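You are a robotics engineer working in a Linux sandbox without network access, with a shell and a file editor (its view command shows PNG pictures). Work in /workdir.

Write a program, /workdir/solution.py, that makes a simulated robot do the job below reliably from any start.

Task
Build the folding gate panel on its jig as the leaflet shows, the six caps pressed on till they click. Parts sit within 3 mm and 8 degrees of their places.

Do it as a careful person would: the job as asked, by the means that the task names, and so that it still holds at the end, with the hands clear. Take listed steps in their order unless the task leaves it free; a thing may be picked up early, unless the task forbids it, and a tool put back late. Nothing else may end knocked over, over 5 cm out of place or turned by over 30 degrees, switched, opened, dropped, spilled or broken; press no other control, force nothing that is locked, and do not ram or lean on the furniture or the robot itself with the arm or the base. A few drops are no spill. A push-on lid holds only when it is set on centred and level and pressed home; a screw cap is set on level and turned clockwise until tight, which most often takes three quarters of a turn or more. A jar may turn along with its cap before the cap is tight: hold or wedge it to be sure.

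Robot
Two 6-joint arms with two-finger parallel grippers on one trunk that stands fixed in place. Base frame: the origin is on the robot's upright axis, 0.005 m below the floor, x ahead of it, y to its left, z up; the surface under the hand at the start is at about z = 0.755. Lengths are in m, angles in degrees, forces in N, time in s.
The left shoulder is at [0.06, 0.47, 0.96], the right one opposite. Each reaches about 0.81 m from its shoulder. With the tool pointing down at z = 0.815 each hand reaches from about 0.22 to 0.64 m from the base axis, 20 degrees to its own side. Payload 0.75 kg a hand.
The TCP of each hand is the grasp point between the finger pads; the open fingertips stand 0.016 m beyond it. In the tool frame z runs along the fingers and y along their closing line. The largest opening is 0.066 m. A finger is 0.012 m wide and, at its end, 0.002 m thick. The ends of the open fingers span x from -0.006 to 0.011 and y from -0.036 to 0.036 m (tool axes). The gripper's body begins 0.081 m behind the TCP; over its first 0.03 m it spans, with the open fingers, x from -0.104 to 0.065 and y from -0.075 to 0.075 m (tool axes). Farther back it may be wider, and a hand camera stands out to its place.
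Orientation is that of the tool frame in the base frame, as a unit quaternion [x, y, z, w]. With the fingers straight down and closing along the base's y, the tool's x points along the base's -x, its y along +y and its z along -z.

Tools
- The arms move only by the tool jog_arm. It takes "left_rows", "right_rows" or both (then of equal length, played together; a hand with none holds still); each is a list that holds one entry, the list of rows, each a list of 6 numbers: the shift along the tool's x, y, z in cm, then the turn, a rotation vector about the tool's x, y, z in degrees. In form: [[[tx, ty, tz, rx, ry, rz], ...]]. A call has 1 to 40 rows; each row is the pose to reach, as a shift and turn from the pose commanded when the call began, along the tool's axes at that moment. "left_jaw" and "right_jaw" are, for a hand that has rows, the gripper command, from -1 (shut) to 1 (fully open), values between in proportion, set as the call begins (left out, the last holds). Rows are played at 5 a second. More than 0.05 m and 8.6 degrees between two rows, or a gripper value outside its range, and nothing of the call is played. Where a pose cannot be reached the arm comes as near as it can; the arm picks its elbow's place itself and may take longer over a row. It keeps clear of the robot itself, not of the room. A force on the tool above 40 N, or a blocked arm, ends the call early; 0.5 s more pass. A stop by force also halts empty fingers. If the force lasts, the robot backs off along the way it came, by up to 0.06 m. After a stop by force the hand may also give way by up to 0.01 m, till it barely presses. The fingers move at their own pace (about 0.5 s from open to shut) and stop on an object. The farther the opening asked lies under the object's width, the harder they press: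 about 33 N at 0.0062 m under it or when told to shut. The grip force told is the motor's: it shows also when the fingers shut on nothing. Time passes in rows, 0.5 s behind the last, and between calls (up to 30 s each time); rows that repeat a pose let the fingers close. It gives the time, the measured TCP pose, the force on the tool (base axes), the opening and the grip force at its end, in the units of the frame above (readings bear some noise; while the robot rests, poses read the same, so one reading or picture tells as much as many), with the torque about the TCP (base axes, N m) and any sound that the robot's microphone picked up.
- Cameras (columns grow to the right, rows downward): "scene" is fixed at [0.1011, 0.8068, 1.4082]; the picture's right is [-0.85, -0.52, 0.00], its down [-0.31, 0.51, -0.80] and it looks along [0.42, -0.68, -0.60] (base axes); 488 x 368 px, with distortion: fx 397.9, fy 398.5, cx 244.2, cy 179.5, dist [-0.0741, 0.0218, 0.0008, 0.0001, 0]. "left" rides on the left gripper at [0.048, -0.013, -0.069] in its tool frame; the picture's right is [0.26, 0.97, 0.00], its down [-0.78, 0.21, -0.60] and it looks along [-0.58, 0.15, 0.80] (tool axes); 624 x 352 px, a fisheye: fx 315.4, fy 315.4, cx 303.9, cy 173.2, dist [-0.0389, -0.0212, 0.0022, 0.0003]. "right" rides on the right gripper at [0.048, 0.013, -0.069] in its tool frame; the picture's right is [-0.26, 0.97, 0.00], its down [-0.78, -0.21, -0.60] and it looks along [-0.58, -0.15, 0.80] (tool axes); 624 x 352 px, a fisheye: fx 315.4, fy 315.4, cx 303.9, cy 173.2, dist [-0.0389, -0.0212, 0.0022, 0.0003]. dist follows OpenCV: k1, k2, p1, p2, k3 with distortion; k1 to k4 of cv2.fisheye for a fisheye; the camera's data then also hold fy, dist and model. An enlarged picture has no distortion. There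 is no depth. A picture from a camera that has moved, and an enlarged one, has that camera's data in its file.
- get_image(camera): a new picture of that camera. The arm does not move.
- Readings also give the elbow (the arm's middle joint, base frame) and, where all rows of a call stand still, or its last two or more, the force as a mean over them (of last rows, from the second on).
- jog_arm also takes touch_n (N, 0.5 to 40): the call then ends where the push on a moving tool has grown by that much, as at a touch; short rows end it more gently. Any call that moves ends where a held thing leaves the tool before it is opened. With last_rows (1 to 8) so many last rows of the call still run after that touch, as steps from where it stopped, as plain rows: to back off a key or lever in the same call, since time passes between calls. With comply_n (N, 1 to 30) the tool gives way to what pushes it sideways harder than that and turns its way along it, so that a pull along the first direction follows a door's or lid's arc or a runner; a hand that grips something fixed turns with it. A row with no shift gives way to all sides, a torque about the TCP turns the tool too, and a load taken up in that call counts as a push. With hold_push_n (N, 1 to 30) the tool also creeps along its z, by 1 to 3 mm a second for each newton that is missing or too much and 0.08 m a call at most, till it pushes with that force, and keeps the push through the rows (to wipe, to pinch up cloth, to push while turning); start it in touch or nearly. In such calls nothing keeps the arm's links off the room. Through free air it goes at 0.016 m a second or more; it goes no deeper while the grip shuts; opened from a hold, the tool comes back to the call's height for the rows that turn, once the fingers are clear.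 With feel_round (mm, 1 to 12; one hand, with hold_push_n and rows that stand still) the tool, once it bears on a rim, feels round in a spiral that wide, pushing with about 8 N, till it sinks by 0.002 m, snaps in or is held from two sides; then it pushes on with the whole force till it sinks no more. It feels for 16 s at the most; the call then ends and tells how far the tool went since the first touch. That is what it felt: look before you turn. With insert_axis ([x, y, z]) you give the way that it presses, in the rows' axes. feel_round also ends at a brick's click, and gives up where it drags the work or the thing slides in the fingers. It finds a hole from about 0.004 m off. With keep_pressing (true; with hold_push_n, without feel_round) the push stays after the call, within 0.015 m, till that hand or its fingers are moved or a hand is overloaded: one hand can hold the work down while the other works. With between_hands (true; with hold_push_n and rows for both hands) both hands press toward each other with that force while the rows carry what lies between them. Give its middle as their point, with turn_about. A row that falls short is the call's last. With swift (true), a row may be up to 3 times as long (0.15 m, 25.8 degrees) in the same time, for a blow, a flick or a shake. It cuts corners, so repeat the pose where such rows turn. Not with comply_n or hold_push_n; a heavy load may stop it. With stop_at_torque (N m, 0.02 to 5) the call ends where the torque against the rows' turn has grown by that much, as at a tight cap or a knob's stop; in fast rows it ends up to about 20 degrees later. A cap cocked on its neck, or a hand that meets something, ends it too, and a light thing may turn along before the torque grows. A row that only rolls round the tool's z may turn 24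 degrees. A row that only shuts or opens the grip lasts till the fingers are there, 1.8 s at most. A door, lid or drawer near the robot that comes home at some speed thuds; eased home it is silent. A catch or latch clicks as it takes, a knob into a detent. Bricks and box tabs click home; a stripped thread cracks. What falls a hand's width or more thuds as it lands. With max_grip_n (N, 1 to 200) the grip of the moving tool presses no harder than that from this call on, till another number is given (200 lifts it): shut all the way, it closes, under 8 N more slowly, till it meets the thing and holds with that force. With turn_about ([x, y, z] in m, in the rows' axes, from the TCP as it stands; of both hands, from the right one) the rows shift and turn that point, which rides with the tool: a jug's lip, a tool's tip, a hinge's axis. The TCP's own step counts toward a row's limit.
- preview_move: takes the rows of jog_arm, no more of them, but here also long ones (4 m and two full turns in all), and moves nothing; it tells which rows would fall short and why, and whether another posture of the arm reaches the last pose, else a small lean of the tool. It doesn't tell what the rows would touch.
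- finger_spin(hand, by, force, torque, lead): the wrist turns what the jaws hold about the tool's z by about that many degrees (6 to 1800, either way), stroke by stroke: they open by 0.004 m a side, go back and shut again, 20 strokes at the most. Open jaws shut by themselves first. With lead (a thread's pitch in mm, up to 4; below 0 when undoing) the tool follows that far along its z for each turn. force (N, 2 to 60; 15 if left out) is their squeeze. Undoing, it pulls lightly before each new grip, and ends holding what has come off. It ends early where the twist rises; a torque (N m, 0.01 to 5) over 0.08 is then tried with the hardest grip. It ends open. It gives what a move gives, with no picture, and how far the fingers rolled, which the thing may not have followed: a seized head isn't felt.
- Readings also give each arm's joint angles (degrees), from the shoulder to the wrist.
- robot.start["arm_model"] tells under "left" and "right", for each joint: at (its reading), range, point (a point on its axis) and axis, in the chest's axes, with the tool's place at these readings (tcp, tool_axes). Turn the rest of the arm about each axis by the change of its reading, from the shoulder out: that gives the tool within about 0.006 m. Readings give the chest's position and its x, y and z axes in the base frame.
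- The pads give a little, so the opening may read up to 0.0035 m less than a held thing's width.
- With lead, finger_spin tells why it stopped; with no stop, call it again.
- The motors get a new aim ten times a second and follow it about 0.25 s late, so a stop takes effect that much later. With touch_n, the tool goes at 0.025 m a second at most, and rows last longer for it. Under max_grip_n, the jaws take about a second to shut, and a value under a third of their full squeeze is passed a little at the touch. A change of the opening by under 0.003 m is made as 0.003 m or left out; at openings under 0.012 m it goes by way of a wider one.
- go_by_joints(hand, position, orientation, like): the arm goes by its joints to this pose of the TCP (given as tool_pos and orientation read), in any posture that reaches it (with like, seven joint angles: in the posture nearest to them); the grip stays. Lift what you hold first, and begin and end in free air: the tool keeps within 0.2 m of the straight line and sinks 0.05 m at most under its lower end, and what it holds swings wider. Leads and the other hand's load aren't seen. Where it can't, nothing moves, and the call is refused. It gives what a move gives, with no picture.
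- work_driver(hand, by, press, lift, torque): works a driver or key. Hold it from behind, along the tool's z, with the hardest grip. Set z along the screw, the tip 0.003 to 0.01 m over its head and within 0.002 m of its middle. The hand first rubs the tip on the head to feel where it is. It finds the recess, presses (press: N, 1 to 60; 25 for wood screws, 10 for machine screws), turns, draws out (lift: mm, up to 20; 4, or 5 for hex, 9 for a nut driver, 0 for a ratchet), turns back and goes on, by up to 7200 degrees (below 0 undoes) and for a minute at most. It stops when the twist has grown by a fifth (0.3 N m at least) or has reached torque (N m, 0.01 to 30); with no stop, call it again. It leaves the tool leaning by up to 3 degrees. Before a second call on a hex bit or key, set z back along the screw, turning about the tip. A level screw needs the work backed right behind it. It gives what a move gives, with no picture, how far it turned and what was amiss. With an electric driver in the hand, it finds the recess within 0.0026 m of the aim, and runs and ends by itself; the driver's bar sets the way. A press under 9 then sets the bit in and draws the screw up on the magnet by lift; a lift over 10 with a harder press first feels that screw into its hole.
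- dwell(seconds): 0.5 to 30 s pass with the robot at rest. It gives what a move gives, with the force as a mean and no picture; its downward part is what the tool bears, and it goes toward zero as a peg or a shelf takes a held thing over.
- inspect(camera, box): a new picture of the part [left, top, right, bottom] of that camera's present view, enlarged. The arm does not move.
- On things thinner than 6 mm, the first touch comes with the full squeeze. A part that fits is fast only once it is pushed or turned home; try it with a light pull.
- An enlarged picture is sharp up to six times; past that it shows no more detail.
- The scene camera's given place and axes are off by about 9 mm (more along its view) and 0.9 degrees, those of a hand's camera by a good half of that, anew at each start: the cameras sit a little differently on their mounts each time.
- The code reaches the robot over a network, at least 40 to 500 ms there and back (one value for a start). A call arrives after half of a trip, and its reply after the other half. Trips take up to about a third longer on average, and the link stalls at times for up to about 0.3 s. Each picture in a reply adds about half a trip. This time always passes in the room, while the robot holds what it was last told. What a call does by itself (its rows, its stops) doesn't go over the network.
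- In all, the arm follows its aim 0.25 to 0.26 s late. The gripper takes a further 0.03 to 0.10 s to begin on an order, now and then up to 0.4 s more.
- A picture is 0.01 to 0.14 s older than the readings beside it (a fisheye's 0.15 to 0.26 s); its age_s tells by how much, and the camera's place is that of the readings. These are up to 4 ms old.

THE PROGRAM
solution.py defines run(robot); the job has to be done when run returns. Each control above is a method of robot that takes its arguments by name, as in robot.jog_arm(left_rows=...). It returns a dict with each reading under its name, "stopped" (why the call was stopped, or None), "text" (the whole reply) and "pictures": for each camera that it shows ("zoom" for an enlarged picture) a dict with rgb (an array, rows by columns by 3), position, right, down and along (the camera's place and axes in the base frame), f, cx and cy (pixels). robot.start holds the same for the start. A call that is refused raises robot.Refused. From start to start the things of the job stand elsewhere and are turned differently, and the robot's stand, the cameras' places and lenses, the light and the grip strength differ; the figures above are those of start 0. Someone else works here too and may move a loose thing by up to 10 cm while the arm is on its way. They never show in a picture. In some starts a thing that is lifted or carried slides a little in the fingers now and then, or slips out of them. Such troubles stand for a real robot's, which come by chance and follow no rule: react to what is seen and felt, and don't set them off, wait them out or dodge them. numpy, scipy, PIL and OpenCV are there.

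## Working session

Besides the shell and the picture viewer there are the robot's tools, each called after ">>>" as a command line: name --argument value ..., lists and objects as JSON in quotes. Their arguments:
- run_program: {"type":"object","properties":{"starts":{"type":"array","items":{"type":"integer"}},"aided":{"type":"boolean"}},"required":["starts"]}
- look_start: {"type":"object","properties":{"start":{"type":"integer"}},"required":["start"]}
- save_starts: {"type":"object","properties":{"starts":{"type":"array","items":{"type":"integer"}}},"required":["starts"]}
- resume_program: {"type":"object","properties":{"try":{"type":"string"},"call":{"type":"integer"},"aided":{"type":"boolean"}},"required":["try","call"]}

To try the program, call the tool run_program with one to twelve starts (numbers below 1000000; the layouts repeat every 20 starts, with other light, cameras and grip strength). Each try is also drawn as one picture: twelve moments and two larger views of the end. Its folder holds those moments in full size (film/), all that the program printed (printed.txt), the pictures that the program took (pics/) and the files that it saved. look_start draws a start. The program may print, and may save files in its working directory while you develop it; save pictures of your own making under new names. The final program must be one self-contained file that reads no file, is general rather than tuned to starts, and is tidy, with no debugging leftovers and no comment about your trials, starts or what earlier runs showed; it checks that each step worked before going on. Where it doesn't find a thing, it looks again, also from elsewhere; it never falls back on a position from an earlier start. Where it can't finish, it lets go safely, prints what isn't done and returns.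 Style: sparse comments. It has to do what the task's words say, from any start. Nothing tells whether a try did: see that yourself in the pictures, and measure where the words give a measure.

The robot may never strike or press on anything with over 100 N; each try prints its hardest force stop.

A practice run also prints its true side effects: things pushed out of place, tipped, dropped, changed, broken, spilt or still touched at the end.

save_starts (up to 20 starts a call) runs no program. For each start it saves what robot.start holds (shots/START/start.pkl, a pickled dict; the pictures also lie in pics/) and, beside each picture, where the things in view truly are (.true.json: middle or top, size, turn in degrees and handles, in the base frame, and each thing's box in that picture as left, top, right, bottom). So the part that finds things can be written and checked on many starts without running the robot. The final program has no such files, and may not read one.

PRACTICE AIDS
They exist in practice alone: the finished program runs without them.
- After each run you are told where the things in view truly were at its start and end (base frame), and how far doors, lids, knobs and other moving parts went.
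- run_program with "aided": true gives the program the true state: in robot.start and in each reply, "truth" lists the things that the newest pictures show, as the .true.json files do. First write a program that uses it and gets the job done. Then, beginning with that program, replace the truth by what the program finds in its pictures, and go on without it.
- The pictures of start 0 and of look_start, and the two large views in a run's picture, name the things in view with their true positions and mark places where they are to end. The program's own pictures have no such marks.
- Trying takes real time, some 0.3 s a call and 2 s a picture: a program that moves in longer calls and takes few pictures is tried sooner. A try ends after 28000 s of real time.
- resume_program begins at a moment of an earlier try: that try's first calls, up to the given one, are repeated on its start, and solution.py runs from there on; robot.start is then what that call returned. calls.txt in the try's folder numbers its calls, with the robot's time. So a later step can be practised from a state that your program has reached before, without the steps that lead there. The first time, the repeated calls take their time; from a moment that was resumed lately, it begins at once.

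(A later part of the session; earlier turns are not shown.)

```bash
cd /workdir && cat src/a_geo.py src/b_vis.py
```

```text
"""Builds the folding gate panel on its jig. Lengths are in mm and angles in radians."""
import itertools

import cv2
import numpy as np
from numpy.linalg import inv, norm
from scipy.spatial import ConvexHull
from scipy.spatial.transform import Rotation

DEG = np.pi / 180


class Trouble(Exception):
    """A step did not work out."""


# ---------------------------------------------------------------- frames

def shift(x=0.0, y=0.0, z=0.0):
    p = np.stack(np.broadcast_arrays(x, y, z), -1)
    T = np.tile(np.eye(4), p.shape[:-1] + (1, 1))
    T[..., :3, 3] = p
    return T


def spin(axis, angle):
    i, j = {'x': (1, 2), 'y': (2, 0), 'z': (0, 1)}[axis]
    T = np.tile(np.eye(4), np.shape(angle) + (1, 1))
    T[..., i, i] = T[..., j, j] = np.cos(angle)
    T[..., j, i] = np.sin(angle)
    T[..., i, j] = -T[..., j, i]
    return T


def level(x, y, z, yaw=0.0):
    return shift(x, y, z) @ spin('z', yaw)


def raised(pose, height):
    return shift(z=height) @ pose


def yaw_of(T):
    return np.arctan2(T[..., 1, 0], T[..., 0, 0])


def twist(v):
    T = shift(*v[:3])
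    T[:3, :3] = Rotation.from_rotvec(v[3:]).as_matrix()
    return T


def untwist(T):
    return np.concatenate([T[..., :3, 3], Rotation.from_matrix(T[..., :3, :3]).as_rotvec()], -1)


def apply(T, points):
    points = np.asarray(points, float)
    moved = points @ np.swapaxes(T[..., :3, :3], -1, -2)
    return moved + (T[..., :3, 3] if points.ndim == 1 else T[..., None, :3, 3])


def wrap(angle, period=2 * np.pi):
    return (angle + period / 2) % period - period / 2


# ---------------------------------------------------------------- kinematics

SIDE = {'left': 1, 'right': -1}
SHOULDER = {hand: np.array([60.0, 470.0 * side, 960.0]) for hand, side in SIDE.items()}
UPPER_ARM, FOREARM = np.array([59.55, 0.0, 300.0]), 300.0
WRIST = 199.7
FLANGE = spin('y', 90 * DEG) @ shift(z=WRIST)
JOINT_MIN = np.array([-100, -100, -68, -171, 12, -171]) * DEG
JOINT_MAX = np.array([100, 68, 84, 171, 122, 171]) * DEG


def forward(hand, q):
    return (shift(*SHOULDER[hand]) @ spin('z', q[..., 0]) @ spin('y', q[..., 1]) @ shift(*UPPER_ARM)
            @ spin('y', q[..., 2]) @ shift(FOREARM) @ spin('x', q[..., 3]) @ spin('y', q[..., 4])
            @ spin('x', q[..., 5]) @ FLANGE)


def backward(hand, T):
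    """Joint angles for tool poses, NaN where out of reach."""
    wrist = T @ inv(FLANGE)
    x, y, z = np.moveaxis(wrist[..., :3, 3] - SHOULDER[hand], -1, 0)
    out, upper = np.hypot(x, y), norm(UPPER_ARM)
    span = np.hypot(out, z)
    with np.errstate(invalid='ignore'):
        rise = np.arctan2(z, out) + np.arccos((upper ** 2 + span ** 2 - FOREARM ** 2) / (2 * upper * span))
    waist, shoulder = np.arctan2(y, x), np.arctan2(UPPER_ARM[2], UPPER_ARM[0]) - rise
    pitch = -np.arctan2(z - upper * np.sin(rise), out - upper * np.cos(rise))
    M = spin('y', -pitch) @ spin('z', -waist) @ wrist
    return np.stack([waist, shoulder, pitch - shoulder, np.arctan2(M[..., 1, 0], -M[..., 2, 0]),
                     np.arccos(np.clip(M[..., 0, 0], -1, 1)), np.arctan2(M[..., 0, 1], M[..., 0, 2])], -1)


def joint_room(q):
    return np.nan_to_num(np.minimum(q - JOINT_MIN, JOINT_MAX - q), nan=-1.0).min(-1)


def jacobian(function, x, step=1e-5):
    """Motion of a pose in its own axes for each variable."""
    back = inv(function(x))
    return np.stack([untwist(back @ function(x + d)) / step for d in np.eye(len(x)) * step], -1)


# ---------------------------------------------------------------- shapes

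TABLE, WALNUT, PLY, GREEN, STEEL, ZINC, BRASS, BLACK, UNSEEN = range(9)
COLOURS = np.array([[150, 150, 150], [62, 43, 35], [120, 93, 62], [60, 128, 28], [90, 92, 100],
                    [140, 150, 158], [110, 77, 20], [22, 23, 26], [0, 0, 0]], float)
GLARING = np.array([[150, 150, 150], [80, 58, 48], [120, 93, 62], [130, 185, 100], [170, 172, 178],
                    [140, 150, 158], [215, 185, 110], [45, 46, 52], [0, 0, 0]], float)
DECK, NEST_TOP, TRAY = 14.5, 21.0, 10.5
PITCH, PIN_Y, PIN_TOP, HOLE_Y = 125.0, 85.0, 31.0, 105.4
POST_TOP, LAYER = 14.0, 4.0


class Solid:
    """A convex solid with optional upright holes."""

    def __init__(self, points, stuff, holes=(), traced=True):
        self.points, self.stuff, self.holes = np.array(points, float), stuff, holes
        self.traced = traced and stuff != UNSEEN
        hull = ConvexHull(self.points)
        self.planes, face = np.unique(hull.equations.round(5) + 0.0, axis=0, return_inverse=True)
        self.edges = np.array([[*np.delete(hull.simplices[a], k), face[a], face[b]] for a in range(len(face))
                               for k, b in enumerate(hull.neighbors[a]) if face[a] < face[b]])
        low, high = self.points.min(0), self.points.max(0)
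        self.middle, self.radius = (low + high) / 2, norm(high - low) / 2
        self.rims = np.zeros((0, 2), int)
        for (x, y, r), z in itertools.product(holes, (low[2], high[2])):
            index = len(self.points) + np.arange(24)
            self.rims = np.r_[self.rims, np.c_[index, np.roll(index, 1)]]
            self.points = np.r_[self.points, turned([(r, z)], x, y)]

    def hit(self, eye, rays):
        depth, middle = np.full(len(rays), np.inf), self.middle - eye
        near = np.flatnonzero((rays @ middle) ** 2 > middle @ middle - self.radius ** 2)
        if len(near):
            rays = rays[near]
            slope = rays @ self.planes[:, :3].T + 1e-12
            t = -(self.planes[:, :3] @ eye + self.planes[:, 3]) / slope
            enter, leave = np.where(slope < 0, t, 0).max(1), np.where(slope > 0, t, 1e4).min(1)
            solid = enter < leave
            for x, y, r in self.holes:
                solid &= np.maximum(*[norm(eye[:2] + rays[:, :2] * t[:, None] - [x, y], axis=1)
                                      for t in (enter, leave)]) > r
            depth[near[solid]] = enter[solid]
        return depth

    def outline(self, eye):
        facing = self.planes[:, :3] @ eye + self.planes[:, 3] > 0
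        ends = np.r_[self.edges[facing[self.edges[:, 2]] != facing[self.edges[:, 3]], :2], self.rims]
        return self.points[ends[:, 0]], self.points[ends[:, 1]]


def turned(profile, x=0.0, y=0.0):
    return [[x + r * np.cos(a), y + r * np.sin(a), z] for r, z in profile for a in np.arange(24) * 15 * DEG]


def block(x0, x1, y0, y1, z0, z1, bevel=0.0):
    corners = itertools.product(((x0, 1), (x1, -1)), ((y0, 1), (y1, -1)), ((z0, 1), (z1, -1)))
    return [np.array(c)[:, 0] + bevel * np.array(c)[:, 1] * keep for c in corners for keep in 1 - np.eye(3)]


def jig_solids():
    """The deck and its nests, whose inner faces mirror the posts."""
    solids = [Solid(block(-150, 150, -125, 125, 0, DECK, 2.4), WALNUT)]
    for x, end, (a, b, stuff) in itertools.product((-PITCH, 0, PITCH), (-1, 1), ((1.8, 6.0, STEEL), (0, 1.8, UNSEEN))):
        wall = ((a, DECK), (b, DECK), (b, NEST_TOP), (a, min(NEST_TOP, 18.2 + 2 * a)))
        solids.append(Solid([[x + side * (9 + b), end * (111 + d), z] for side in (-1, 1) for d, z in wall], stuff))
        solids += [Solid([[x + side * (9 + d), end * y, z] for y in (85, 111) for d, z in wall], stuff)
                   for side in (-1, 1)]
    return solids


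def slat_solid(*holes):
    rim = [(8, 0), (8, LAYER)]
    return Solid(turned(rim, y=-HOLE_Y) + turned(rim, y=HOLE_Y), ZINC, [(0, y, 3.64) for y in holes])


SHAPES = {
    'jig': jig_solids(),
    'post tray': [Solid(block(-109.6, 109.6, -125, 125, 0, TRAY, 1), PLY)]
    + [Solid(turned([(6, TRAY), (6, 20)], 75, y), PLY, traced=False) for y in (-90, -30, 30, 90)],
    'slat tray': [Solid(block(-115, 115, -125, 125, 0, TRAY, 1), PLY)]
    + [Solid(block(-108, 48, y - 5, y + 5, TRAY, 20.5), PLY, traced=False) for y in (-60, 60)],
    'post': [Solid(block(-7.9, 7.9, -109.5, 109.5, 0, POST_TOP, 0.8), GREEN)]
    + [Solid(turned([(3, POST_TOP), (3, PIN_TOP - 1.3), (1.7, PIN_TOP)], y=y), STEEL) for y in (-PIN_Y, PIN_Y)],
    'riveted slat': [slat_solid(-HOLE_Y, HOLE_Y), Solid(turned([(2.9, LAYER), (2.9, 8.7), (1.75, 10)]), BRASS)],
    'plain slat': [slat_solid(-HOLE_Y, 0, HOLE_Y)],
    'spacer': [Solid(turned([(7.8, 0), (8.2, 0.4), (8.2, 3.6), (7.8, LAYER)]), BRASS, [(0, 0, 3.6)])],
    'cap': [Solid(turned([(7.65, 0), (7.65, 10.7), (5.7, 14)]), BLACK)],
}

# Sections of a finger: z, least and most x, inner and outer y beyond half the opening.
FINGER = np.array([[16, -1.85, 8.1, -0.15, 1.6], [-12, -11.7, 13.5, 2.5, 14], [-39, -21.5, 20.5, 5, 26],
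                   [-52, -28, 29.5, 6.1, 30], [-81, -28, 29.5, 8, 30]])
PALM = [block(-38, 30, -75, 75, -130, -81), block(30, 65, -30, 30, -110, -73),
        [[x, y, z] for y in (-22, 22) for x, z in ((-38, -88), (-104, -99), (-115, -122), (-38, -150))],
        block(-35, 35, -35, 35, -230, -130)]


def finger_piece(sections, side, opening, grow=0.0):
    return [[x, side * (opening / 2 + y), z + grow] for z, x0, x1, y0, y1 in sections
            for x in (x0 - grow, x1 + grow) for y in (y0 - grow / 3, y1 + grow)]


def hand_solids(opening, traced=False):
    solids = [Solid(points, UNSEEN) for points in (PALM[0], PALM[2])]
    for side in (-1, 1):
        solids.append(Solid(finger_piece(FINGER[:2], side, opening), BLACK) if traced else
                      Solid(finger_piece(FINGER[:2], side, opening, 0.8), UNSEEN))
        solids += [Solid(finger_piece(sections, side, opening, 1.5), UNSEEN)
                   for sections in (FINGER[1:3], FINGER[2:])]
    return solids


class Body:
    """A thing in the map. The columns of `doubt` are the motions, in its own axes, that a picture may correct."""

    def __init__(self, kind, pose, solids=None):
        self.kind, self.pose, self.solids = kind, pose, solids or SHAPES[kind]
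        self.doubt = np.zeros((6, 0))
        self.rides = False
        self.slot = None
        self.failures = self.rested = 0
        self.edges, self.match = 0, 0.0

    @property
    def place(self):
        return self.pose[:3, 3]

    def loosen(self, across, upward=0.0):
        turn = 0.0 if self.kind in ('spacer', 'cap') else 0.01
        spread = np.array([across, across, upward, upward * turn, 0, across * turn])
        self.doubt = np.diag(spread)[:, spread > 0]
        return self


# ---------------------------------------------------------------- vision

WIDE, MEDIUM, NARROW = [0, 0, 624, 352], [60, 0, 548, 352], [128, 0, 480, 346]


def tint(rgb):
    total = rgb.sum(-1) + 24
    return np.stack([1.3 * (rgb[..., 0] - rgb[..., 1]) / total, (rgb[..., 1] - rgb[..., 2]) / total,
                     0.09 * np.log(total)], -1)


def white_of(rgb):
    """The colour of the table top: the bright, pale part of the picture."""
    pixels = rgb[::4, ::4].reshape(-1, 3).astype(float)
    pale = pixels[(np.ptp(pixels, axis=1) < 0.25 * pixels.max(1)) & (pixels.max(1) > 60)]
    if len(pale) < 100:
        return COLOURS[TABLE]
    return np.median(pale[pale.sum(1) >= np.percentile(pale.sum(1), 30)], axis=0)


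class View:
    """An enlarged, and so undistorted, picture of a hand camera."""

    def __init__(self, picture, white):
        self.f, self.centre = picture['f'], np.array([picture['cx'], picture['cy']]) - 0.5
        self.image = cv2.GaussianBlur((picture['rgb'] * (COLOURS[TABLE] / white)).astype(np.float32), (0, 0), 0.7)
        self.size = np.array(self.image.shape[1::-1])

    def pixels(self, points):
        return points[..., :2] / np.maximum(points[..., 2:], 1e-3) * self.f + self.centre

    def rays(self, pixels):
        rays = np.c_[(pixels - self.centre) / self.f, np.ones(len(pixels))]
        return rays / norm(rays, axis=1)[:, None]

    def shows(self, pixels):
        return ((pixels > 4) & (pixels < self.size - 5)).all(-1)

    def colours(self, pixels):
        pixels = np.clip(pixels, -1e4, 1e4).astype(np.float32)
        return cv2.remap(self.image, pixels[..., 0], pixels[..., 1], cv2.INTER_LINEAR,
                         borderMode=cv2.BORDER_REPLICATE)


def cast(bodies, camera, rays):
    """Depth, stuff and body index that each ray meets first."""
    depth, stuff, owner = np.full(len(rays), 1e4), np.full(len(rays), TABLE), np.full(len(rays), -1)
    for index, body in enumerate(bodies):
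        seen = inv(body.pose) @ camera
        local = rays @ seen[:3, :3].T
        for solid in body.solids:
            t = solid.hit(seen[:3, 3], local)
            first = t < depth
            depth[first], stuff[first], owner[first] = t[first], solid.stuff, index
    return depth, stuff, owner


def outline_points(bodies, camera, view):
    """Points along all outlines. Columns: place, direction, body index, stuff, weight."""
    rows = [np.zeros((0, 9))]
    for index, body in enumerate(bodies):
        seen = inv(camera) @ body.pose
        eye = inv(seen)[:3, 3]
        for solid in body.solids:
            if not solid.traced:
                continue
            a, b = solid.outline(eye)
            if solid.stuff in (STEEL, BRASS):
                # Upright metal faces mirror what lies around them, so only their upper edges show.
                upper = np.minimum(a[:, 2], b[:, 2]) > solid.middle[2]
                a, b = a[upper], b[upper]
            a, b = apply(seen, a), apply(seen, b)
            length = norm(b - a, axis=1)
            steps = length * view.f / np.maximum((a[:, 2] + b[:, 2]) / 2, 60) / np.where(length > 20, 9, 2.5)
            steps = np.minimum(steps, length / np.where(length > 20, 2, 0.4)) + 1e-9
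            run = np.r_[0, np.cumsum(steps)]
            at = np.arange(0.5, run[-1])
            k = np.searchsorted(run, at) - 1
            along = b[k] - a[k]
            rows.append(np.c_[a[k] + along * ((at - run[k]) / steps[k])[:, None], along,
                              np.tile([index, solid.stuff, 1.0], (len(k), 1))])
    rows = np.concatenate(rows)
    return rows[(rows[:, 2] > 15) & view.shows(view.pixels(rows[:, :3]))]


class Edges:
    """The visible outline points of the map in one view, with the picture's edges across each."""

    def __init__(self, bodies, camera, view, reach, traced):
        rows = outline_points(bodies[:traced], camera, view)
        pixels, distance = view.pixels(rows[:, :3]), norm(rows[:, :3], axis=1)
        along = view.pixels(rows[:, :3] + 1e-3 * rows[:, 3:6]) - pixels
        normal = along[:, ::-1] * [1, -1] / (norm(along, axis=1)[:, None] + 1e-12)
        both = view.rays(np.r_[pixels - 0.7 * normal, pixels + 0.7 * normal])
        depth, stuff, owner = [x.reshape(2, -1) for x in cast(bodies, camera, both)]
        own = (owner == rows[:, 6]) & (stuff == rows[:, 7]) & (abs(depth - distance) < 20)
        normal[own[1]] *= -1
        behind = np.where(own[1], stuff[0], stuff[1])
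        keep = ((own[0] ^ own[1]) & (behind != rows[:, 7]) & (behind != UNSEEN)
                & (np.where(own[1], depth[0], depth[1]) > distance - 2))
        self.view, self.pixels, self.normal = view, pixels[keep], normal[keep]
        self.points, self.owner, self.weight = rows[keep, :3], rows[keep, 6].astype(int), rows[keep, 8]
        if keep.any():
            self.reach = max(3.0, reach * view.f / np.median(self.points[:, 2]))
            self.search(rows[keep, 7].astype(int), behind[keep])

    def search(self, stuff, behind):
        step = max(1.0, self.reach / 20)
        count = np.ceil(self.reach / step) + 3
        offsets = np.arange(-count, count + 1) * step
        line = self.pixels[:, None] + self.normal[:, None] * offsets[:, None]
        beside = (self.normal[:, ::-1] * [1.5, -1.5])[:, None]
        colours = sum(self.view.colours(line + k * beside) for k in (-1, 0, 1)) / 3
        sharp = norm(colours[:, 2:] - colours[:, :-2], axis=-1)
        a, b, c = sharp[:, 1:-3], sharp[:, 2:-2], sharp[:, 3:-1]
        peak = (b >= a) & (b > c)
        self.offsets = offsets[3:-3] + step * np.where(peak, 0.5 * (a - c) / np.minimum(a - 2 * b + c, -1e-6), 0)
        tints = tint(colours)

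        def score(inside):
            contrast = tint(COLOURS[behind]) - tint(inside)
            g = (tints * (contrast / np.maximum((contrast ** 2).sum(1), 0.04 ** 2)[:, None])[:, None]).sum(-1)
            broad, fine = (g[:, 6:] + g[:, 5:-1] - g[:, 1:-5] - g[:, :-6]) / 2, g[:, 4:-2] - g[:, 2:-4]
            return np.where(peak & (broad > 0.25), np.sqrt(np.clip(broad, 0, 1.2) * np.clip(fine, 0, 1)), 0)
        self.scores = np.maximum(score(COLOURS[stuff]), 0.7 * score(GLARING[stuff]))

    def linearise(self, bodies, camera, camera_doubt):
        """Sets how far each point moves across its edge for each doubt of the camera and the bodies."""
        P = self.points
        g = np.c_[self.normal, -(self.normal * P[:, :2]).sum(1) / P[:, 2]] * self.view.f / P[:, 2:]
        still = ~np.array([body.rides for body in bodies])[self.owner]
        columns = [-(np.c_[g, np.cross(P, g)] * still[:, None]) @ camera_doubt]
        for index, body in enumerate(bodies):
            mine, back = self.owner == index, inv(body.pose) @ camera
            local = g[mine] @ back[:3, :3].T
            columns.append(np.zeros((len(P), body.doubt.shape[1])))
            columns[-1][mine] = np.c_[local, np.cross(apply(back, P[mine]), local)] @ body.doubt
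        self.slopes = np.hstack(columns)

    def choose(self, change, spread):
        miss = self.offsets - (self.slopes @ change)[:, None]
        weights = self.scores * np.exp(-miss ** 2 / (2 * spread ** 2))
        best = np.arange(len(miss)), weights.argmax(1)
        self.found = (weights[best] > 0.1) & (abs(miss[best]) < 1.5)
        return self.offsets[best], weights[best] * self.weight / spread ** 2


def fit(bodies, camera, camera_doubt, views, reach, traced=None):
    """Moves the camera and the bodies, within their doubts, till the outlines lie on the pictures' edges."""
    first_camera, first_poses = camera, [body.pose for body in bodies]
    ends = np.cumsum([camera_doubt.shape[1]] + [body.doubt.shape[1] for body in bodies])
    state, sets = np.zeros(ends[-1]), []
    for radius in np.geomspace(reach, 1.2, max(2, int(np.ceil(np.log(reach / 1.2) / np.log(2.3))) + 1)):
        sets = [e for e in (Edges(bodies, camera, view, radius, traced) for view in views) if len(e.points)]
        for edges in sets:
            edges.linearise(bodies, camera, camera_doubt)
        change = np.zeros(len(state))
        for share in (0.6, 0.42, 0.3, 0.21, 0.15, 0.12):
            information, pull = np.eye(len(state)), -state
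            for edges in sets:
                offset, weight = edges.choose(change, max(edges.reach * share, 1.0))
                information = information + edges.slopes.T @ (edges.slopes * weight[:, None])
                pull = pull + edges.slopes.T @ (weight * offset)
            change = np.linalg.solve(information, pull)
        state = state + change
        camera = first_camera @ twist(camera_doubt @ state[:ends[0]])
        for body, pose, part in zip(bodies, first_poses, np.split(state, ends)[1:]):
            body.pose = (camera @ inv(first_camera) if body.rides else np.eye(4)) @ pose @ twist(body.doubt @ part)
    for index, body in enumerate(bodies[:traced]):
        body.edges = sum(e.weight[e.owner == index].sum() for e in sets)
        body.match = sum(e.weight[(e.owner == index) & e.found].sum() for e in sets) / max(body.edges, 1)
    DEV.fitted(sets)  # DEV
    return camera


def likeness(rgb, stuffs):
    """How likely each pixel is to show one of these stuffs."""
    known = tint(np.r_[COLOURS[:UNSEEN], GLARING[:UNSEEN]]).astype(np.float32)
    miss = (((tint(rgb)[..., None, :] - known) / np.float32([0.03, 0.03, 0.04])) ** 2).sum(-1)
    odds = (1 + miss / 4) ** -4
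    return odds[..., np.isin(np.arange(len(known)) % UNSEEN, stuffs)].sum(-1) / odds.sum(-1)


def spot(kind, view, camera, cover, z, centre, span, count, elsewhere=()):
    """The likeliest poses for a thing at height z, by its colour and shape in the picture as seen from above."""
    solid = SHAPES[kind][0]
    stuffs = {PLY: (PLY, GREEN, BRASS, WALNUT), ZINC: (ZINC, TABLE)}.get(solid.stuff, (solid.stuff,))
    width, length, top = np.ptp(solid.points, axis=0)
    cell = 5.0 if width > 50 else 1.5 if length > 50 else 1.0
    line = np.arange(-span, span, cell)
    grid = np.stack(np.broadcast_arrays(centre[0] + line, centre[1] + line[:, None], z + top), -1)
    pixels = view.pixels(apply(inv(camera), grid))
    coarse = np.stack(np.meshgrid(*[np.arange(2, n, 4) for n in view.size]), -1)
    hidden = (cast(cover, camera, view.rays(coarse.reshape(-1, 2)))[2] >= 0).reshape(coarse.shape[:2])
    column, row = np.moveaxis(np.clip(pixels // 4, 0, view.size // 4 - 1).astype(int), -1, 0)
    alike = likeness(view.colours(pixels), stuffs)
    if solid.stuff == PLY:
        alike = cv2.morphologyEx(alike, cv2.MORPH_CLOSE, np.ones((7, 7)))
    evidence = (2 * alike - 1) * (view.shows(pixels) & ~hidden[row, column])
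    for body in elsewhere:
        evidence[(abs(apply(inv(body.pose), grid)[..., :2]) < body.solids[0].points.max(0)[:2]).all(-1)] = -1
    half = int(solid.radius / cell) + 5
    found = []
    for yaw in np.arange(0, 180, 5 if width > 50 else 3 if length > 50 else 180) * DEG:
        corners = (apply(spin('z', yaw), solid.points)[:, :2] / cell + half).round().astype(np.int32)
        inside = cv2.fillConvexPoly(np.zeros((2 * half + 1,) * 2, np.float32), cv2.convexHull(corners), 1)
        around = cv2.dilate(inside, cv2.getStructuringElement(cv2.MORPH_ELLIPSE, (9, 9))) - inside
        score = cv2.filter2D(evidence.astype(np.float32), -1, (inside / inside.sum() - around / around.sum()) / 2,
                             borderType=cv2.BORDER_CONSTANT)
        peaks = (score == cv2.dilate(score, np.ones((11, 11)))) & (score > 0.15)
        found += [(s, level(x, y, z, yaw)) for s, (x, y, _) in zip(score[peaks], grid[peaks])]
    poses = []
    for _, pose in sorted(found, key=lambda f: -f[0]):
        steps = [inv(other) @ pose for other in poses]
        if not any((abs(s[:2, 3]) < [0.7 * width, 0.7 * length]).all() and abs(wrap(yaw_of(s), np.pi)) < 30 * DEG
                   for s in steps):
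            poses.append(pose)
            if len(poses) == count:
                break
    return poses
```

```bash
cd /workdir && cat src/c_arm.py
```

```text
# ---------------------------------------------------------------- arms

class Calibration:
    """Learns from the looks how the true tool poses follow from the joint readings."""

    # The map's place, then for each arm: joint offsets, sag, the shoulder's place and the tool's pose.
    SPREAD = np.r_[15, 15, 12, 2 * DEG, np.tile(np.r_[np.array([2.5, 2.5, 2.5, 4, 2.5, 2.5]) * DEG, [0.6 * DEG] * 4,
                                                       [2.0] * 6, [0.6 * DEG] * 3], 2)]
    NOISE = np.r_[[1.5] * 3, [0.3 * DEG] * 3]

    def __init__(self):
        self.values, self.covariance = np.zeros(len(self.SPREAD)), np.eye(len(self.SPREAD))
        self.looks = {hand: [] for hand in SIDE}

    def terms(self, hand, values=None):
        v = self.SPREAD * (self.values if values is None else values)
        own = v[4:].reshape(2, -1)[list(SIDE).index(hand)]
        base = level(*(v[:3] + own[10:13] + [450, 0, 0]), v[3]) @ shift(-450.0)

        def bend(q):
            pitch = q[..., 1] + q[..., 2]
            load = [0 * pitch, 0.6 * (np.sin(q[..., 1] + 0.2) + np.cos(pitch)), np.cos(pitch),
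                    np.sin(q[..., 3]) * np.sin(q[..., 4]) * np.cos(pitch),
                    np.cos(pitch + q[..., 4] * np.cos(q[..., 3])), 0 * pitch]
            return own[:6] + np.stack(load, -1) * np.r_[0, own[6:10], 0]
        return base, bend, twist(own[13:])

    def tool(self, hand, q, values=None):
        base, bend, tip = self.terms(hand, values)
        return base @ forward(hand, q + bend(q)) @ tip

    def joints(self, hand, tool):
        base, bend, tip = self.terms(hand)
        q = backward(hand, inv(base) @ tool @ inv(tip))
        return q - bend(q - bend(q - bend(q)))

    def learn(self, hand, q, tool, trust=1.0):
        looks = [look for look in self.looks[hand] if abs(look[0] - q).max() > 3 * DEG]
        self.looks[hand] = looks + [(q, tool, trust)]
        data = {h: [np.array(c) for c in zip(*looks)] for h, looks in self.looks.items() if looks}

        def misses(values):
            return np.concatenate([untwist(inv(tools) @ self.tool(h, qs, values)) * trusts[:, None] / self.NOISE
                                   for h, (qs, tools, trusts) in data.items()]).ravel()
        for robust in (0, 0, 1):
            miss = misses(self.values)
            J = np.stack([misses(self.values + d) - miss for d in np.eye(len(self.values)) * 1e-4], -1) / 1e-4
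            weight = 1 / (1 + robust * (miss / 2.5) ** 2)
            self.covariance = inv(np.eye(len(self.values)) + J.T @ (J * weight[:, None]))
            self.values = self.values - self.covariance @ (self.values + J.T @ (weight * miss))


class Friction:
    """A soft joint only follows its command once its torque reaches a limit. This learns the limits."""

    STIFFNESS = np.array([1.3, 3.0, 2.6, 0.55, 1.3, 0.6]) / DEG
    SAG = np.array([0, 0.9, 0.35, 0, 0, 0]) * DEG

    def __init__(self):
        self.levels = np.array([[-0.25, -1.6, -1.0, -0.09, -0.29, -0.04], [0.25, 3.2, 1.3, 0.1, 0.29, 0.04]])
        self.counts = np.full((2, 6), 0.5)

    @staticmethod
    def load(q):
        return np.r_[1, 0.62 + 0.5 * np.sin(q[1] + 0.2), 1, 1, 1, 1]

    def limits(self, q):
        """The torques at which the joints slide forward, and back."""
        return self.levels * self.load(q)

    def command(self, q, torque):
        return q - self.SAG * self.load(q) - torque / self.STIFFNESS

    def observe(self, q, torque, moved):
        level = torque / self.load(q)
        slid = np.array([moved > 0.15 * DEG, moved < -0.15 * DEG]) & (moved * (level - self.levels.mean(0)) < 0)
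        self.counts = np.minimum(self.counts + slid, 6)
        self.levels += slid * (level - self.levels) / self.counts


class Arm:
    def __init__(self, robot, hand, calibration):
        self.robot, self.hand, self.calibration = robot, hand, calibration
        self.correction = np.eye(4)
        self.friction = Friction()
        self.white = self.seen_at = self.held = self.hold = None
        self.read(robot.start)
        self.jaw = self.opening
        picture = robot.get_image(camera=hand)['pictures'][hand]
        camera = shift(*np.multiply(picture['position'], 1000))
        camera[:3, :3] = Rotation.from_matrix(np.c_[picture['right'], picture['down'], picture['along']]).as_matrix()
        self.mount = inv(forward(hand, self.q)) @ camera

    def read(self, reply):
        """Merges the joint and pose readings, which are both rounded, and works out the joint torques."""
        j, s = reply[self.hand + '_joint angles'], -SIDE[self.hand]
        q = np.array([s * j[0], j[1], j[3] - 90, s * j[4], j[5], s * j[6]]) * DEG
        pose = shift(*np.multiply(reply[self.hand + '_tool_pos'], 1000))
        pose[:3, :3] = Rotation.from_quat(reply[self.hand + '_orientation']).as_matrix()
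        weight = np.r_[[10.0] * 3, [1400.0] * 3]
        A = np.r_[jacobian(lambda x: forward(self.hand, x), q) * weight[:, None], 2000 * np.eye(6)]
        b = np.r_[untwist(inv(forward(self.hand, q)) @ pose) * weight, np.zeros(6)]
        self.q = q + np.linalg.lstsq(A, b, rcond=None)[0]
        force = reply.get(self.hand + '_mean force', reply[self.hand + '_wrist_force'])
        self.torque = self.torque_of([0, 0, -WRIST], force, reply[self.hand + '_ft_torque']) * [1, 1, 1, 1, 1, 0]
        self.opening = 1000 * reply[self.hand + '_gripper_width']
        self.reply = reply

    def torque_of(self, point, force, moment=(0, 0, 0)):
        """The joint torques for a load at a point of the tool."""
        axes = forward(self.hand, self.q)[:3, :3]
        J = jacobian(lambda x: forward(self.hand, x) @ shift(*point), self.q)
        return np.r_[force @ axes / 1000, moment @ axes] @ J

    @property
    def command(self):
        return self.friction.command(self.q, self.torque)

    @property
    def play(self):
        """How far each command may go forward, and back, before the joint follows."""
        play = (self.torque - self.friction.limits(self.q)) / Friction.STIFFNESS
        return np.array([np.maximum(play[0], 0), np.minimum(play[1], 0)])

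    @property
    def push(self):
        """How hard the tool bears down, in N."""
        return ((self.torque - self.friction.limits(self.q)[0])[1] / self.torque_of([0, 0, 0], [0, 0, 1])[1])

    def pose(self, q=None):
        return self.correction @ self.calibration.tool(self.hand, self.q if q is None else q)

    def joints(self, tool):
        return self.calibration.joints(self.hand, inv(self.correction) @ tool)

    def camera_doubt(self):
        """A square root of the covariance of the camera's pose."""
        known = self.calibration
        J = jacobian(lambda v: known.tool(self.hand, self.q, v) @ self.mount, known.values, 1e-4)
        moved = 1.0 if self.seen_at is None else np.clip(abs(self.q - self.seen_at).max() / (25 * DEG), 0.3, 1)
        return moved * np.linalg.cholesky(J @ known.covariance @ J.T + np.diag(known.NOISE ** 2))

    def found_at(self, camera, trust):
        tool = camera @ inv(self.mount)
        self.calibration.learn(self.hand, self.q, tool, trust)
        self.correction, self.seen_at = tool @ inv(self.calibration.tool(self.hand, self.q)), self.q

    def views(self, *boxes):
        pictures = [self.robot.inspect(camera=self.hand, box=box)['pictures']['zoom'] for box in boxes]
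        if self.white is None:
            self.white = white_of(pictures[-1]['rgb'])
        return [View(picture, self.white) for picture in pictures]

    def jog(self, aims, free=True):
        """Plays commanded poses as rows. The last is repeated, for a steady force reading."""
        rows = untwist(inv(forward(self.hand, self.command)) @ aims) * np.r_[[0.1] * 3, [1 / DEG] * 3]
        rows = rows.round(5).tolist()
        before = self.q
        self.read(self.robot.jog_arm(**{self.hand + '_rows': [rows + rows[-1:] * 2],
                                        self.hand + '_jaw': float(np.clip(self.jaw / 33 - 1, -1, 1))}))
        if self.reply['stopped']:
            raise Trouble(f'the {self.hand} arm was stopped: {self.reply["stopped"]}')
        if self.held and self.jaw == 0 and self.opening < 8:
            raise Trouble(f'the {self.held.kind} slipped out')
        if free:
            self.friction.observe(self.q, self.torque, self.q - before)

    def swing(self, stops):
        """Goes through free air by the joints."""
        ends = [self.friction.command(b, np.where(b > a, *self.friction.limits(b)))
                for a, b in zip([self.q, *stops], stops)]
        commands = []
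        for a, b in zip([self.command, *ends], ends):
            poses = forward(self.hand, np.linspace(a, b, 21))
            steps = untwist(inv(poses[:-1]) @ poses[1:]).reshape(-1, 2, 3)
            count = np.ceil(20 * (norm(steps, axis=2) / [35, 7 * DEG]).max() + 0.01)
            commands += list(np.linspace(a, b, int(count) + 1)[1:])
        for part in np.array_split(commands, np.ceil(len(commands) / 38)):
            self.jog(forward(self.hand, part))
            if abs(self.command - part[-1]).max() > 8 * DEG:
                raise Trouble(f'the {self.hand} arm cannot get there')

    def glide(self, goal, step=20.0, poised=False):
        """Moves the tool in a straight line, taking up the play of each joint first; if poised, also for going down."""
        start = self.pose()
        way = untwist(inv(start) @ goal)
        count = int(np.clip(np.ceil(max(norm(way[:3]) / step, norm(way[3:]) / (4 * DEG))), 1, 30))
        path = self.joints(np.array([start @ twist(way * k / count) for k in range(count + 1)]))
        if joint_room(path[1:]).min() < -4 * DEG:
            raise Trouble(f'the {self.hand} arm cannot reach there')
        torque, states = np.clip(self.torque, *self.friction.limits(self.q)), []
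        for a, b in zip(path, path[1:]):
            torque = np.where(abs(b - a) < 0.03 * DEG, torque, np.where(b > a, *self.friction.limits(b)))
            states += [(b, torque)] if states else [(a, torque), (b, torque)]
        if poised:
            states.append((b, np.r_[torque[0], min(torque[1], 0.8 * self.friction.limits(b)[0, 1]), torque[2:]]))
        self.jog(forward(self.hand, np.array([self.friction.command(*state) for state in states])))

    def bear(self, q, point, force):
        """Loads the joints so that, standing at q, a point of the tool pushes straight down with that force."""
        low, high = self.friction.limits(q)
        torque = np.r_[0, low[1], (low + high)[2:] / 2] + self.torque_of(point, [0, 0, force])
        commands = np.linspace(self.command, self.friction.command(q, torque), 3 + int(abs(force - self.push) / 4))
        self.jog(forward(self.hand, commands[1:]), free=False)

    def misses(self, goal, points):
        return apply(self.pose(), points) - apply(goal, points)

    def best_shift(self, goal, points, upward=0.4):
        """The shift of the command that brings some tool points nearest to their goal, and how near."""
        weight = np.array([1, 1, upward]) / np.sqrt(len(points))
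        miss = (self.misses(goal, points) * weight).ravel()
        moved = apply(self.pose(self.q + 1e-5 * np.eye(6)), points) - apply(self.pose(), points)
        slopes = (moved * weight).reshape(6, -1) / 1e-5
        turns = inv(jacobian(lambda x: forward(self.hand, x), self.command))[:, :3]
        per_joint = inv(turns[:3])
        wanted = -np.linalg.lstsq(slopes.T @ turns @ per_joint, miss, rcond=None)[0]
        play = self.play

        def cost(changes, plays):
            change = (changes @ (turns @ per_joint).T)[:, None]
            taken_up = np.clip(change, plays[:, 1], plays[:, 0])
            unready = 50 * (plays[:, 0, 1] - taken_up[..., 1])
            return (((miss + (change - taken_up) @ slopes) ** 2).sum(-1) + unready ** 2).mean(-1)
        lattice = np.stack(np.meshgrid(*[np.linspace(-1, 1, 41)] * 3), -1).reshape(-1, 3)
        changes = wanted + play[:, :3].mean(0) + lattice * (0.9 * np.ptp(play[:, :3], axis=0) + 0.1 * DEG)
        plain = cost(changes, play[None])
        few = np.argsort(plain)[:3000]
        errors = np.random.default_rng(0).normal(0, 0.05 * DEG, (8, 1, 6))
        total = plain[few] + cost(changes[few], play + np.r_[errors, -errors]) + 0.1 * norm(changes[few] / DEG, axis=1)
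        best = few[total.argmin()]
        return per_joint @ changes[best], np.sqrt(plain[best])

    def nudge(self, by, free=True):
        shifts = np.linspace(0, by, 2 + int(norm(by) / 6))[1:]
        self.jog(forward(self.hand, self.command) @ shift(*shifts.T), free)

    def settle(self, goal, points, within, height=1.5, tries=10):
        """Corrects till the points are that near their goal. Plain shifts are more exact than moves that turn."""
        nudges = 0
        for _ in range(tries):
            miss = self.misses(goal, points)
            DEV.event('settle', miss=miss)  # DEV
            if (norm(miss[:, :2], axis=1).max() < within and abs(miss[:, 2].mean()) < height
                    and np.ptp(miss[:, 2]) < 2 * height):
                return True
            by, left = self.best_shift(goal, points, min(0.4, within / height))
            if left < 0.9 * within and nudges < 3:
                DEV.event('nudge', left=left)  # DEV
                self.nudge(by)
                nudges += 1
            else:
                DEV.event('glide')  # DEV
                self.glide(raised(goal, 0.5 * height), poised=True)
                nudges = 0
            within *= 1.04
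        return False

    def set_jaw(self, opening, rows=1):
        self.jaw = opening
        self.jog(forward(self.hand, np.tile(self.command, (rows, 1))), free=False)


def tool_pose(x, y, z, heading, tilt):
    """A tool pose with the camera's side toward `heading` and the fingers leaning that way by `tilt`."""
    return level(x, y, z, heading) @ spin('x', np.pi) @ spin('y', tilt)
```

```bash
cd /workdir && cat src/d_map.py
```

```text
# ---------------------------------------------------------------- the bench

TABLE_Z = 755.0
TRAYS = ('post tray', 'slat tray')
PARTS = {'post': 3, 'riveted slat': 2, 'plain slat': 2, 'spacer': 4, 'cap': 6}


def family(kind):
    return kind.split()[-1]


class Relief:
    """Heights of some bodies on a 1 mm grid."""

    CORNER = np.array([-200.0, -1300.0])

    def __init__(self, bodies, margin=0):
        self.grid = np.full((1300, 2600), TABLE_Z, np.float32)
        clouds = [apply(body.pose, solid.points) for body in bodies for solid in body.solids]
        for cloud in sorted(clouds, key=lambda c: c[:, 2].max()):
            corners = (cloud[:, :2] - self.CORNER)[:, ::-1].round().astype(np.int32)
            cv2.fillConvexPoly(self.grid, cv2.convexHull(np.ascontiguousarray(corners)), cloud[:, 2].max())
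        if margin:
            self.grid = cv2.dilate(self.grid, cv2.getStructuringElement(cv2.MORPH_ELLIPSE, (2 * margin + 1,) * 2))

    def under(self, points):
        cells = np.clip((points[..., :2] - self.CORNER).round(), 0, np.subtract(self.grid.shape, 1)).astype(int)
        return self.grid[cells[..., 0], cells[..., 1]]


class Bench:
    """The map of the things on the table, and the two arms that look at them."""

    def __init__(self, robot):
        calibration = Calibration()
        self.arms = [Arm(robot, hand, calibration) for hand in SIDE]
        self.bodies, self.jig = [], None
        self.parked, self.leads = set(), []

    def all(self, *kinds):
        return [body for body in self.bodies if body.kind in kinds or family(body.kind) in kinds]

    def nearest_arm(self, place):
        return min(self.arms, key=lambda arm: norm(SHOULDER[arm.hand][:2] - place[:2]))

    def park(self, arm):
        if arm not in self.parked:
            self.rise(arm)
            rest = backward(arm.hand, tool_pose(350, 470 * SIDE[arm.hand], 1080, 0, 10 * DEG))
            arm.swing(self.route(arm, np.r_[rest[:5], arm.q[5]]))
            self.parked.add(arm)

    def rise(self, arm, height=110.0):
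        """Lifts the tool straight up, and draws it in where the arm is too short for that."""
        tool = arm.pose()
        lift = TABLE_Z + height - tool[2, 3]
        inward = (SHOULDER[arm.hand] - tool[:3, 3])[:2]
        if lift > 15:
            goals = shift(*(np.arange(0, 80, 10)[:, None] * inward / norm(inward)).T, lift) @ tool
            room = joint_room(arm.joints(goals))
            arm.glide(goals[np.minimum(room, 0).argmax()])

    def travel(self, arm, tool):
        """Takes one arm to a pose above the table, with the other out of its way."""
        for other in self.arms:
            if other is not arm:
                self.park(other)
        self.parked.discard(arm)
        q = arm.joints(tool)
        if joint_room(q) < -4 * DEG:
            raise Trouble(f'the {arm.hand} arm cannot reach there')
        self.rise(arm, min(110.0, tool[2, 3] - TABLE_Z))
        arm.swing(self.route(arm, q))

    def route(self, arm, goal):
        """Stops for a move by the joints, drawn in and up as far as the hand and its load need to pass clear."""
        points = np.r_[np.concatenate(PALM), [[0, 0, 16]]]
        if arm.held:
            points = np.r_[points, apply(arm.hold, arm.held.solids[0].points)]
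        for share in np.linspace(0, 1, 7):
            stops = np.array([arm.q, arm.q, goal, goal])
            stops[1:3, 1:3] += share * (np.array([-5, 0]) * DEG - stops[1:3, 1:3])
            swept = apply(arm.pose(np.r_[np.linspace(stops[1], stops[2], 25), stops[::3]]), points)
            lowest, beyond = swept[..., 2].min(1), intrusion(self, swept, 15) if self.jig else np.zeros(27)
            if lowest.min() > min(lowest[-2:].min() - 3, TABLE_Z + 90) and beyond.max() < beyond[-2:].max() + 3:
                break
        return stops[1:] if share else [goal]

    def hover(self, arm, place, height, turn=0.0):
        """Puts the camera where it looks down on a place, which it sees best just ahead of the fingers."""
        outward = place[:2] - SHOULDER[arm.hand][:2]
        bearing = np.arctan2(outward[1], outward[0])
        aside, back = [g.ravel() for g in np.meshgrid(np.arange(-90, 91, 10) * DEG, np.arange(0.25 * height, 500, 20))]
        heading = bearing + aside
        tools = tool_pose(place[0] - back * np.cos(heading), place[1] - back * np.sin(heading),
                          TABLE_Z + height - 85, heading, 35 * DEG)
        q = arm.joints(tools)
        cost = (back / 50 + abs(aside - turn) + 0.3 * abs(q - arm.q).max(1) + 100 * (joint_room(q) < 0)
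                + (intrusion(self, tools[:, None, :3, 3], 60) if self.jig else 0))
        self.travel(arm, tools[np.nanargmin(cost)])

    def hand(self, arm, traced=False):
        hand = Body('hand', arm.pose(), hand_solids(arm.opening, traced))
        hand.rides = not traced
        return hand

    def look(self, arm, reach=0.0, views=None):
        """Corrects the arm's pose, the map and the hold on a part by new pictures. Tells whether they fit the map."""
        views = views or arm.views(WIDE, NARROW)
        camera, doubt = arm.pose() @ arm.mount, arm.camera_doubt()
        if arm.held:
            arm.held.pose = arm.pose() @ arm.hold
        height = max(camera[2, 3] - TABLE_Z, 100)
        reach = max(reach, 3, 1.5 * norm([doubt[0] + height * doubt[4], doubt[1] - height * doubt[3]]))
        before = [body.pose for body in self.bodies]
        sought = [body for body in self.bodies if body.doubt.size]
        for body in self.bodies:
            if body is not self.jig and body not in sought:
                body.loosen(0.15 if body.slot else 0.7)
        for wider in (1, 3):
            found = fit(self.bodies + [self.hand(arm)], camera, doubt * wider, views, reach * wider)
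            fixed = [body for body in self.bodies if not body.rides]
            edges, matched = sum(b.edges for b in fixed), sum(b.edges * b.match for b in fixed)
            good = matched > max(20, 0.45 * edges)
            if good:
                arm.found_at(found, min(1.0, matched / 200))
                if arm.held:
                    arm.hold = inv(arm.pose()) @ arm.held.pose
            for body, pose in zip(self.bodies, before):
                if not (good and (body.rides or body in sought and body.match > 0.35)):
                    body.pose = pose
            DEV.looked(arm, self, 'look', arm.hand[0], 'reach %.0f match %.0f/%.0f' % (reach, matched, edges), 'cam', untwist(inv(camera) @ found) / [1, 1, 1, DEG, DEG, DEG])  # DEV
            if good:
                break
        for body in self.bodies:
            body.doubt = np.zeros((6, 0))
        return good

    def get_bearings(self, arm):
        """Finds the open fingers and the jig in the camera of an arm whose pose is only roughly known."""
        arm.set_jaw(66.0)
        side = SIDE[arm.hand]
        places = [self.jig.place] * 3 if self.jig else [[470, 60 * side], [470, 480 * side], [250, 850 * side]]
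        for place, turn in zip(places, (0.6 * side, 0.0, -0.6 * side)):
            self.hover(arm, np.array(place, float), 400, turn)
            views = arm.views(WIDE, NARROW, MEDIUM)
            hand = self.hand(arm, traced=True)
            camera = fit([hand], hand.pose @ arm.mount, np.diag([4, 4, 4, 0.004, 0.004, 0.004]), views[1:2], 12)
            DEV.say('fingers', hand.match, hand.edges, untwist(inv(arm.mount) @ inv(hand.pose) @ camera)[:3], arm.white)  # DEV
            if hand.match < 0.6:
                continue
            arm.mount = inv(hand.pose) @ camera
            trials = []
            for pose in spot('jig', views[0], camera, [hand], TABLE_Z, camera[:2, 3], 550, 4):
                jig = Body('jig', pose).loosen(30)
                found = fit([jig, self.hand(arm)], camera, arm.camera_doubt(), views[1:], 45)
                trials.append((jig.match * (jig.edges > 150), jig, found))
            DEV.say('jig', [(round(j.match, 2), round(j.edges)) for _, j, _ in trials])  # DEV
            match, jig, found = max(trials, key=lambda t: t[0], default=(0, None, None))
            if match > 0.6:
                if not self.jig:
                    self.jig = jig.loosen(0)
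                    self.bodies.append(jig)
                turns = [self.jig.pose @ spin('z', a) @ inv(jig.pose) for a in (0, np.pi)]
                arm.found_at(min(turns, key=lambda T: abs(yaw_of(T))) @ found, 0.5)
                self.look(arm, views=views[1:])
                self.discover_trays(arm, views[::2])
                return True
        return False

    def ready(self, arm):
        if arm.seen_at is None and not self.get_bearings(arm):
            raise Trouble(f'the {arm.hand} camera does not find the jig')

    def try_out(self, arm, views, kinds, poses, reach):
        """The body, of those kinds and near those poses, that fits the pictures best, if any fits."""
        trials = []
        for kind, pose in itertools.product(kinds, poses):
            body = Body(kind, pose).loosen(reach)
            near = [b for b in self.bodies if not b.rides
                    and norm(b.place - body.place) < b.solids[0].radius + body.solids[0].radius + 20]
            fit([body, self.hand(arm)] + near, arm.pose() @ arm.mount, np.zeros((6, 0)), views, reach, traced=1)
            trials.append(body)
        body = max(trials, key=lambda b: b.match - 5 / (b.edges + 10))
        DEV.event('try', kind=body.kind, pose=body.pose, all=[(round(b.match, 2), round(b.edges)) for b in trials])  # DEV
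        return body if body.match > 0.55 and body.edges > 25 else None

    def resting(self, kind, pose, relief):
        footprint = apply(pose, SHAPES[kind][0].points.max(0) * [0.5, 0.9, 0] * np.linspace(-1, 1, 41)[:, None])
        return shift(z=relief.under(footprint).max() - pose[2, 3]) @ pose

    def discover_trays(self, arm, views):
        camera, view = arm.pose() @ arm.mount, views[0]
        face = np.dstack([*np.mgrid[-110:110:4, -110:110:4], np.full((55, 55), 20)])
        for pose in spot('post tray', view, camera, [self.hand(arm)], TABLE_Z, camera[:2, 3],
                         1.6 * (camera[2, 3] - TABLE_Z), 4, self.all('jig', 'tray')):
            green = likeness(view.colours(view.pixels(apply(inv(camera) @ pose, face))), [GREEN]).mean()
            kinds = [kind for kind in TRAYS if not self.all(kind)
                     and (self.all('post') or (green > 0.04) == (kind == 'post tray'))]
            if kinds and all(norm(b.place - pose[:3, 3]) > 190 for b in self.all('jig', 'tray')):
                tray = self.try_out(arm, views, kinds, [pose, pose @ spin('z', 90 * DEG)], 25)
                if tray and tray.match > 0.7 and tray.edges > 60 and self.visible(arm, view, tray) > 0.6:
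                    self.bodies.append(tray.loosen(0))

    def visible(self, arm, view, body):
        """The share of a body's top that is in the picture and not behind the hand."""
        camera = arm.pose() @ arm.mount
        grid = np.array(list(itertools.product(np.linspace(-1, 1, 7), np.linspace(-1, 1, 7), [1])))
        pixels = view.pixels(apply(inv(camera) @ body.pose, grid * body.solids[0].points.max(0)))
        return np.mean(view.shows(pixels) & (cast([self.hand(arm)], camera, view.rays(pixels))[2] < 0))

    def discover(self, arm, views):
        """Adds to the map what the pictures show and it still lacks."""
        camera = arm.pose() @ arm.mount
        eye, hand = camera[:3, 3], self.hand(arm)
        height = eye[2] - TABLE_Z
        if len(self.all('tray')) < 2:
            self.discover_trays(arm, views)
        for kinds, tray, z in ((['post'], 0, TRAY), (['plain slat', 'riveted slat'], 1, 20.5), (['spacer'], 0, 20.0),
                               (['cap'], 1, TRAY)):
            relief = Relief([b for b in self.bodies if not b.rides])
            if not self.lacking(*kinds) or not self.all(TRAYS[tray]):
                continue
            for pose in spot(kinds[0], views[0], camera, [hand], TABLE_Z + z, eye, 1.25 * height, 10):
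                if not self.lacking(*kinds) or self.taken(kinds[0], pose):
                    continue
                rest = self.resting(kinds[0], pose, relief)[2, 3]
                on_tray = (abs(apply(inv(self.all(TRAYS[tray])[0].pose), pose[:3, 3])[:2]) < 105).all()
                drops = {round(pose[2, 3] - rest)} | ({0} if on_tray else set())
                ray = pose[:3, 3] + [0, 0, SHAPES[kinds[0]][0].middle[2]] - eye
                body = self.try_out(arm, views, self.lacking(*kinds),
                                    [shift(*(-ray / ray[2] * drop)) @ pose for drop in drops], 7)
                if body and not self.taken(body.kind, body.pose):
                    self.bodies.append(body.loosen(0))
                    if not self.lacking(*kinds):
                        self.orient_tray(arm, views, body.kind)

    def orient_tray(self, arm, views, kind):
        """A tray's outline is much the same every way round, but its bars lie lengthways and off its middle."""
        bars = self.all(family(kind))
        for tray in self.all(family(kind) + ' tray'):
            row = level(*np.mean([b.place[:2] for b in bars], axis=0), TABLE_Z, yaw_of(bars[0].pose))
            self.bodies.remove(tray)
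            poses = [row @ spin('z', angle) @ shift(31.5) for angle in (0, np.pi)]
            self.bodies.append((self.try_out(arm, views, [tray.kind], poses, 8) or tray).loosen(0))

    def taken(self, kind, pose):
        """Whether a mapped part is already there."""
        for body in self.all(*PARTS):
            size = body.solids[0].points.max(0)[:2] + 4
            if ((abs(apply(inv(body.pose), pose[:3, 3])[:2]) < size).all() and not body.rides
                    and (body.slot is None or family(body.kind) == family(kind))):
                return True
        return False

    def lacking(self, *kinds):
        return [kind for kind in kinds or PARTS if len(self.all(kind)) < PARTS[kind]]

    def inspect(self, place, height=230.0, turn=0.0):
        arm = self.nearest_arm(place)
        self.ready(arm)
        self.hover(arm, place, height, turn)
        if arm.jaw < 66:
            arm.set_jaw(66.0)
        views = arm.views(MEDIUM, NARROW)
        for tray in self.all('tray'):
            tray.loosen(4)
        if self.look(arm, 8, views):
            self.discover(arm, views)

    def survey(self):
        """Looks around till the map holds the jig, the trays and all parts."""
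        if not self.jig and not any(self.get_bearings(arm) for arm in self.arms[::-1]):
            raise Trouble('the jig is not to be seen')
        for turn, place in itertools.product((0, 0.9), self.leads):
            if self.lacking():
                self.inspect(place, turn=turn)
        bearing = np.arctan2(*self.jig.place[1::-1])
        for angle in (90, -90, 130, -130, 50, -50):
            if len(self.all('tray')) < 2:
                self.inspect(apply(level(*self.jig.place, bearing + angle * DEG), [280, 0, 0]), 360)
        if len(self.all('tray')) < 2:
            raise Trouble('a tray is not to be seen')
        for offset, turn in (((0, 0), 0), ((-70, 0), 0.7), ((0, -90), -0.7), ((0, 90), 0.7), ((70, 0), -0.7),
                             ((-150, -90), 0), ((-150, 90), 0)):
            for tray, kinds in (('slat tray', ('plain slat', 'riveted slat', 'cap')), ('post tray', ('post', 'spacer'))):
                if self.lacking(*kinds):
                    self.inspect(self.all(tray)[0].place[:2] + offset, turn=turn)
        if self.lacking():
            raise Trouble('not all are to be seen of: ' + ', '.join(self.lacking()))


def intrusion(bench, points, margin=0.0):
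    """How far each set of points reaches past the back of the jig, where the leaflet stands."""
    ahead = np.r_[bench.jig.place[:2] / norm(bench.jig.place[:2]), 0]
    back = (apply(bench.jig.pose, bench.jig.solids[0].points) @ ahead).max()
    depth = points @ ahead - back - 25 + margin - 0.2 * (points[..., 2] - TABLE_Z)
    return np.maximum(0, np.minimum(depth, 330 - abs(points @ [-ahead[1], ahead[0], 0]))).max(-1)
```

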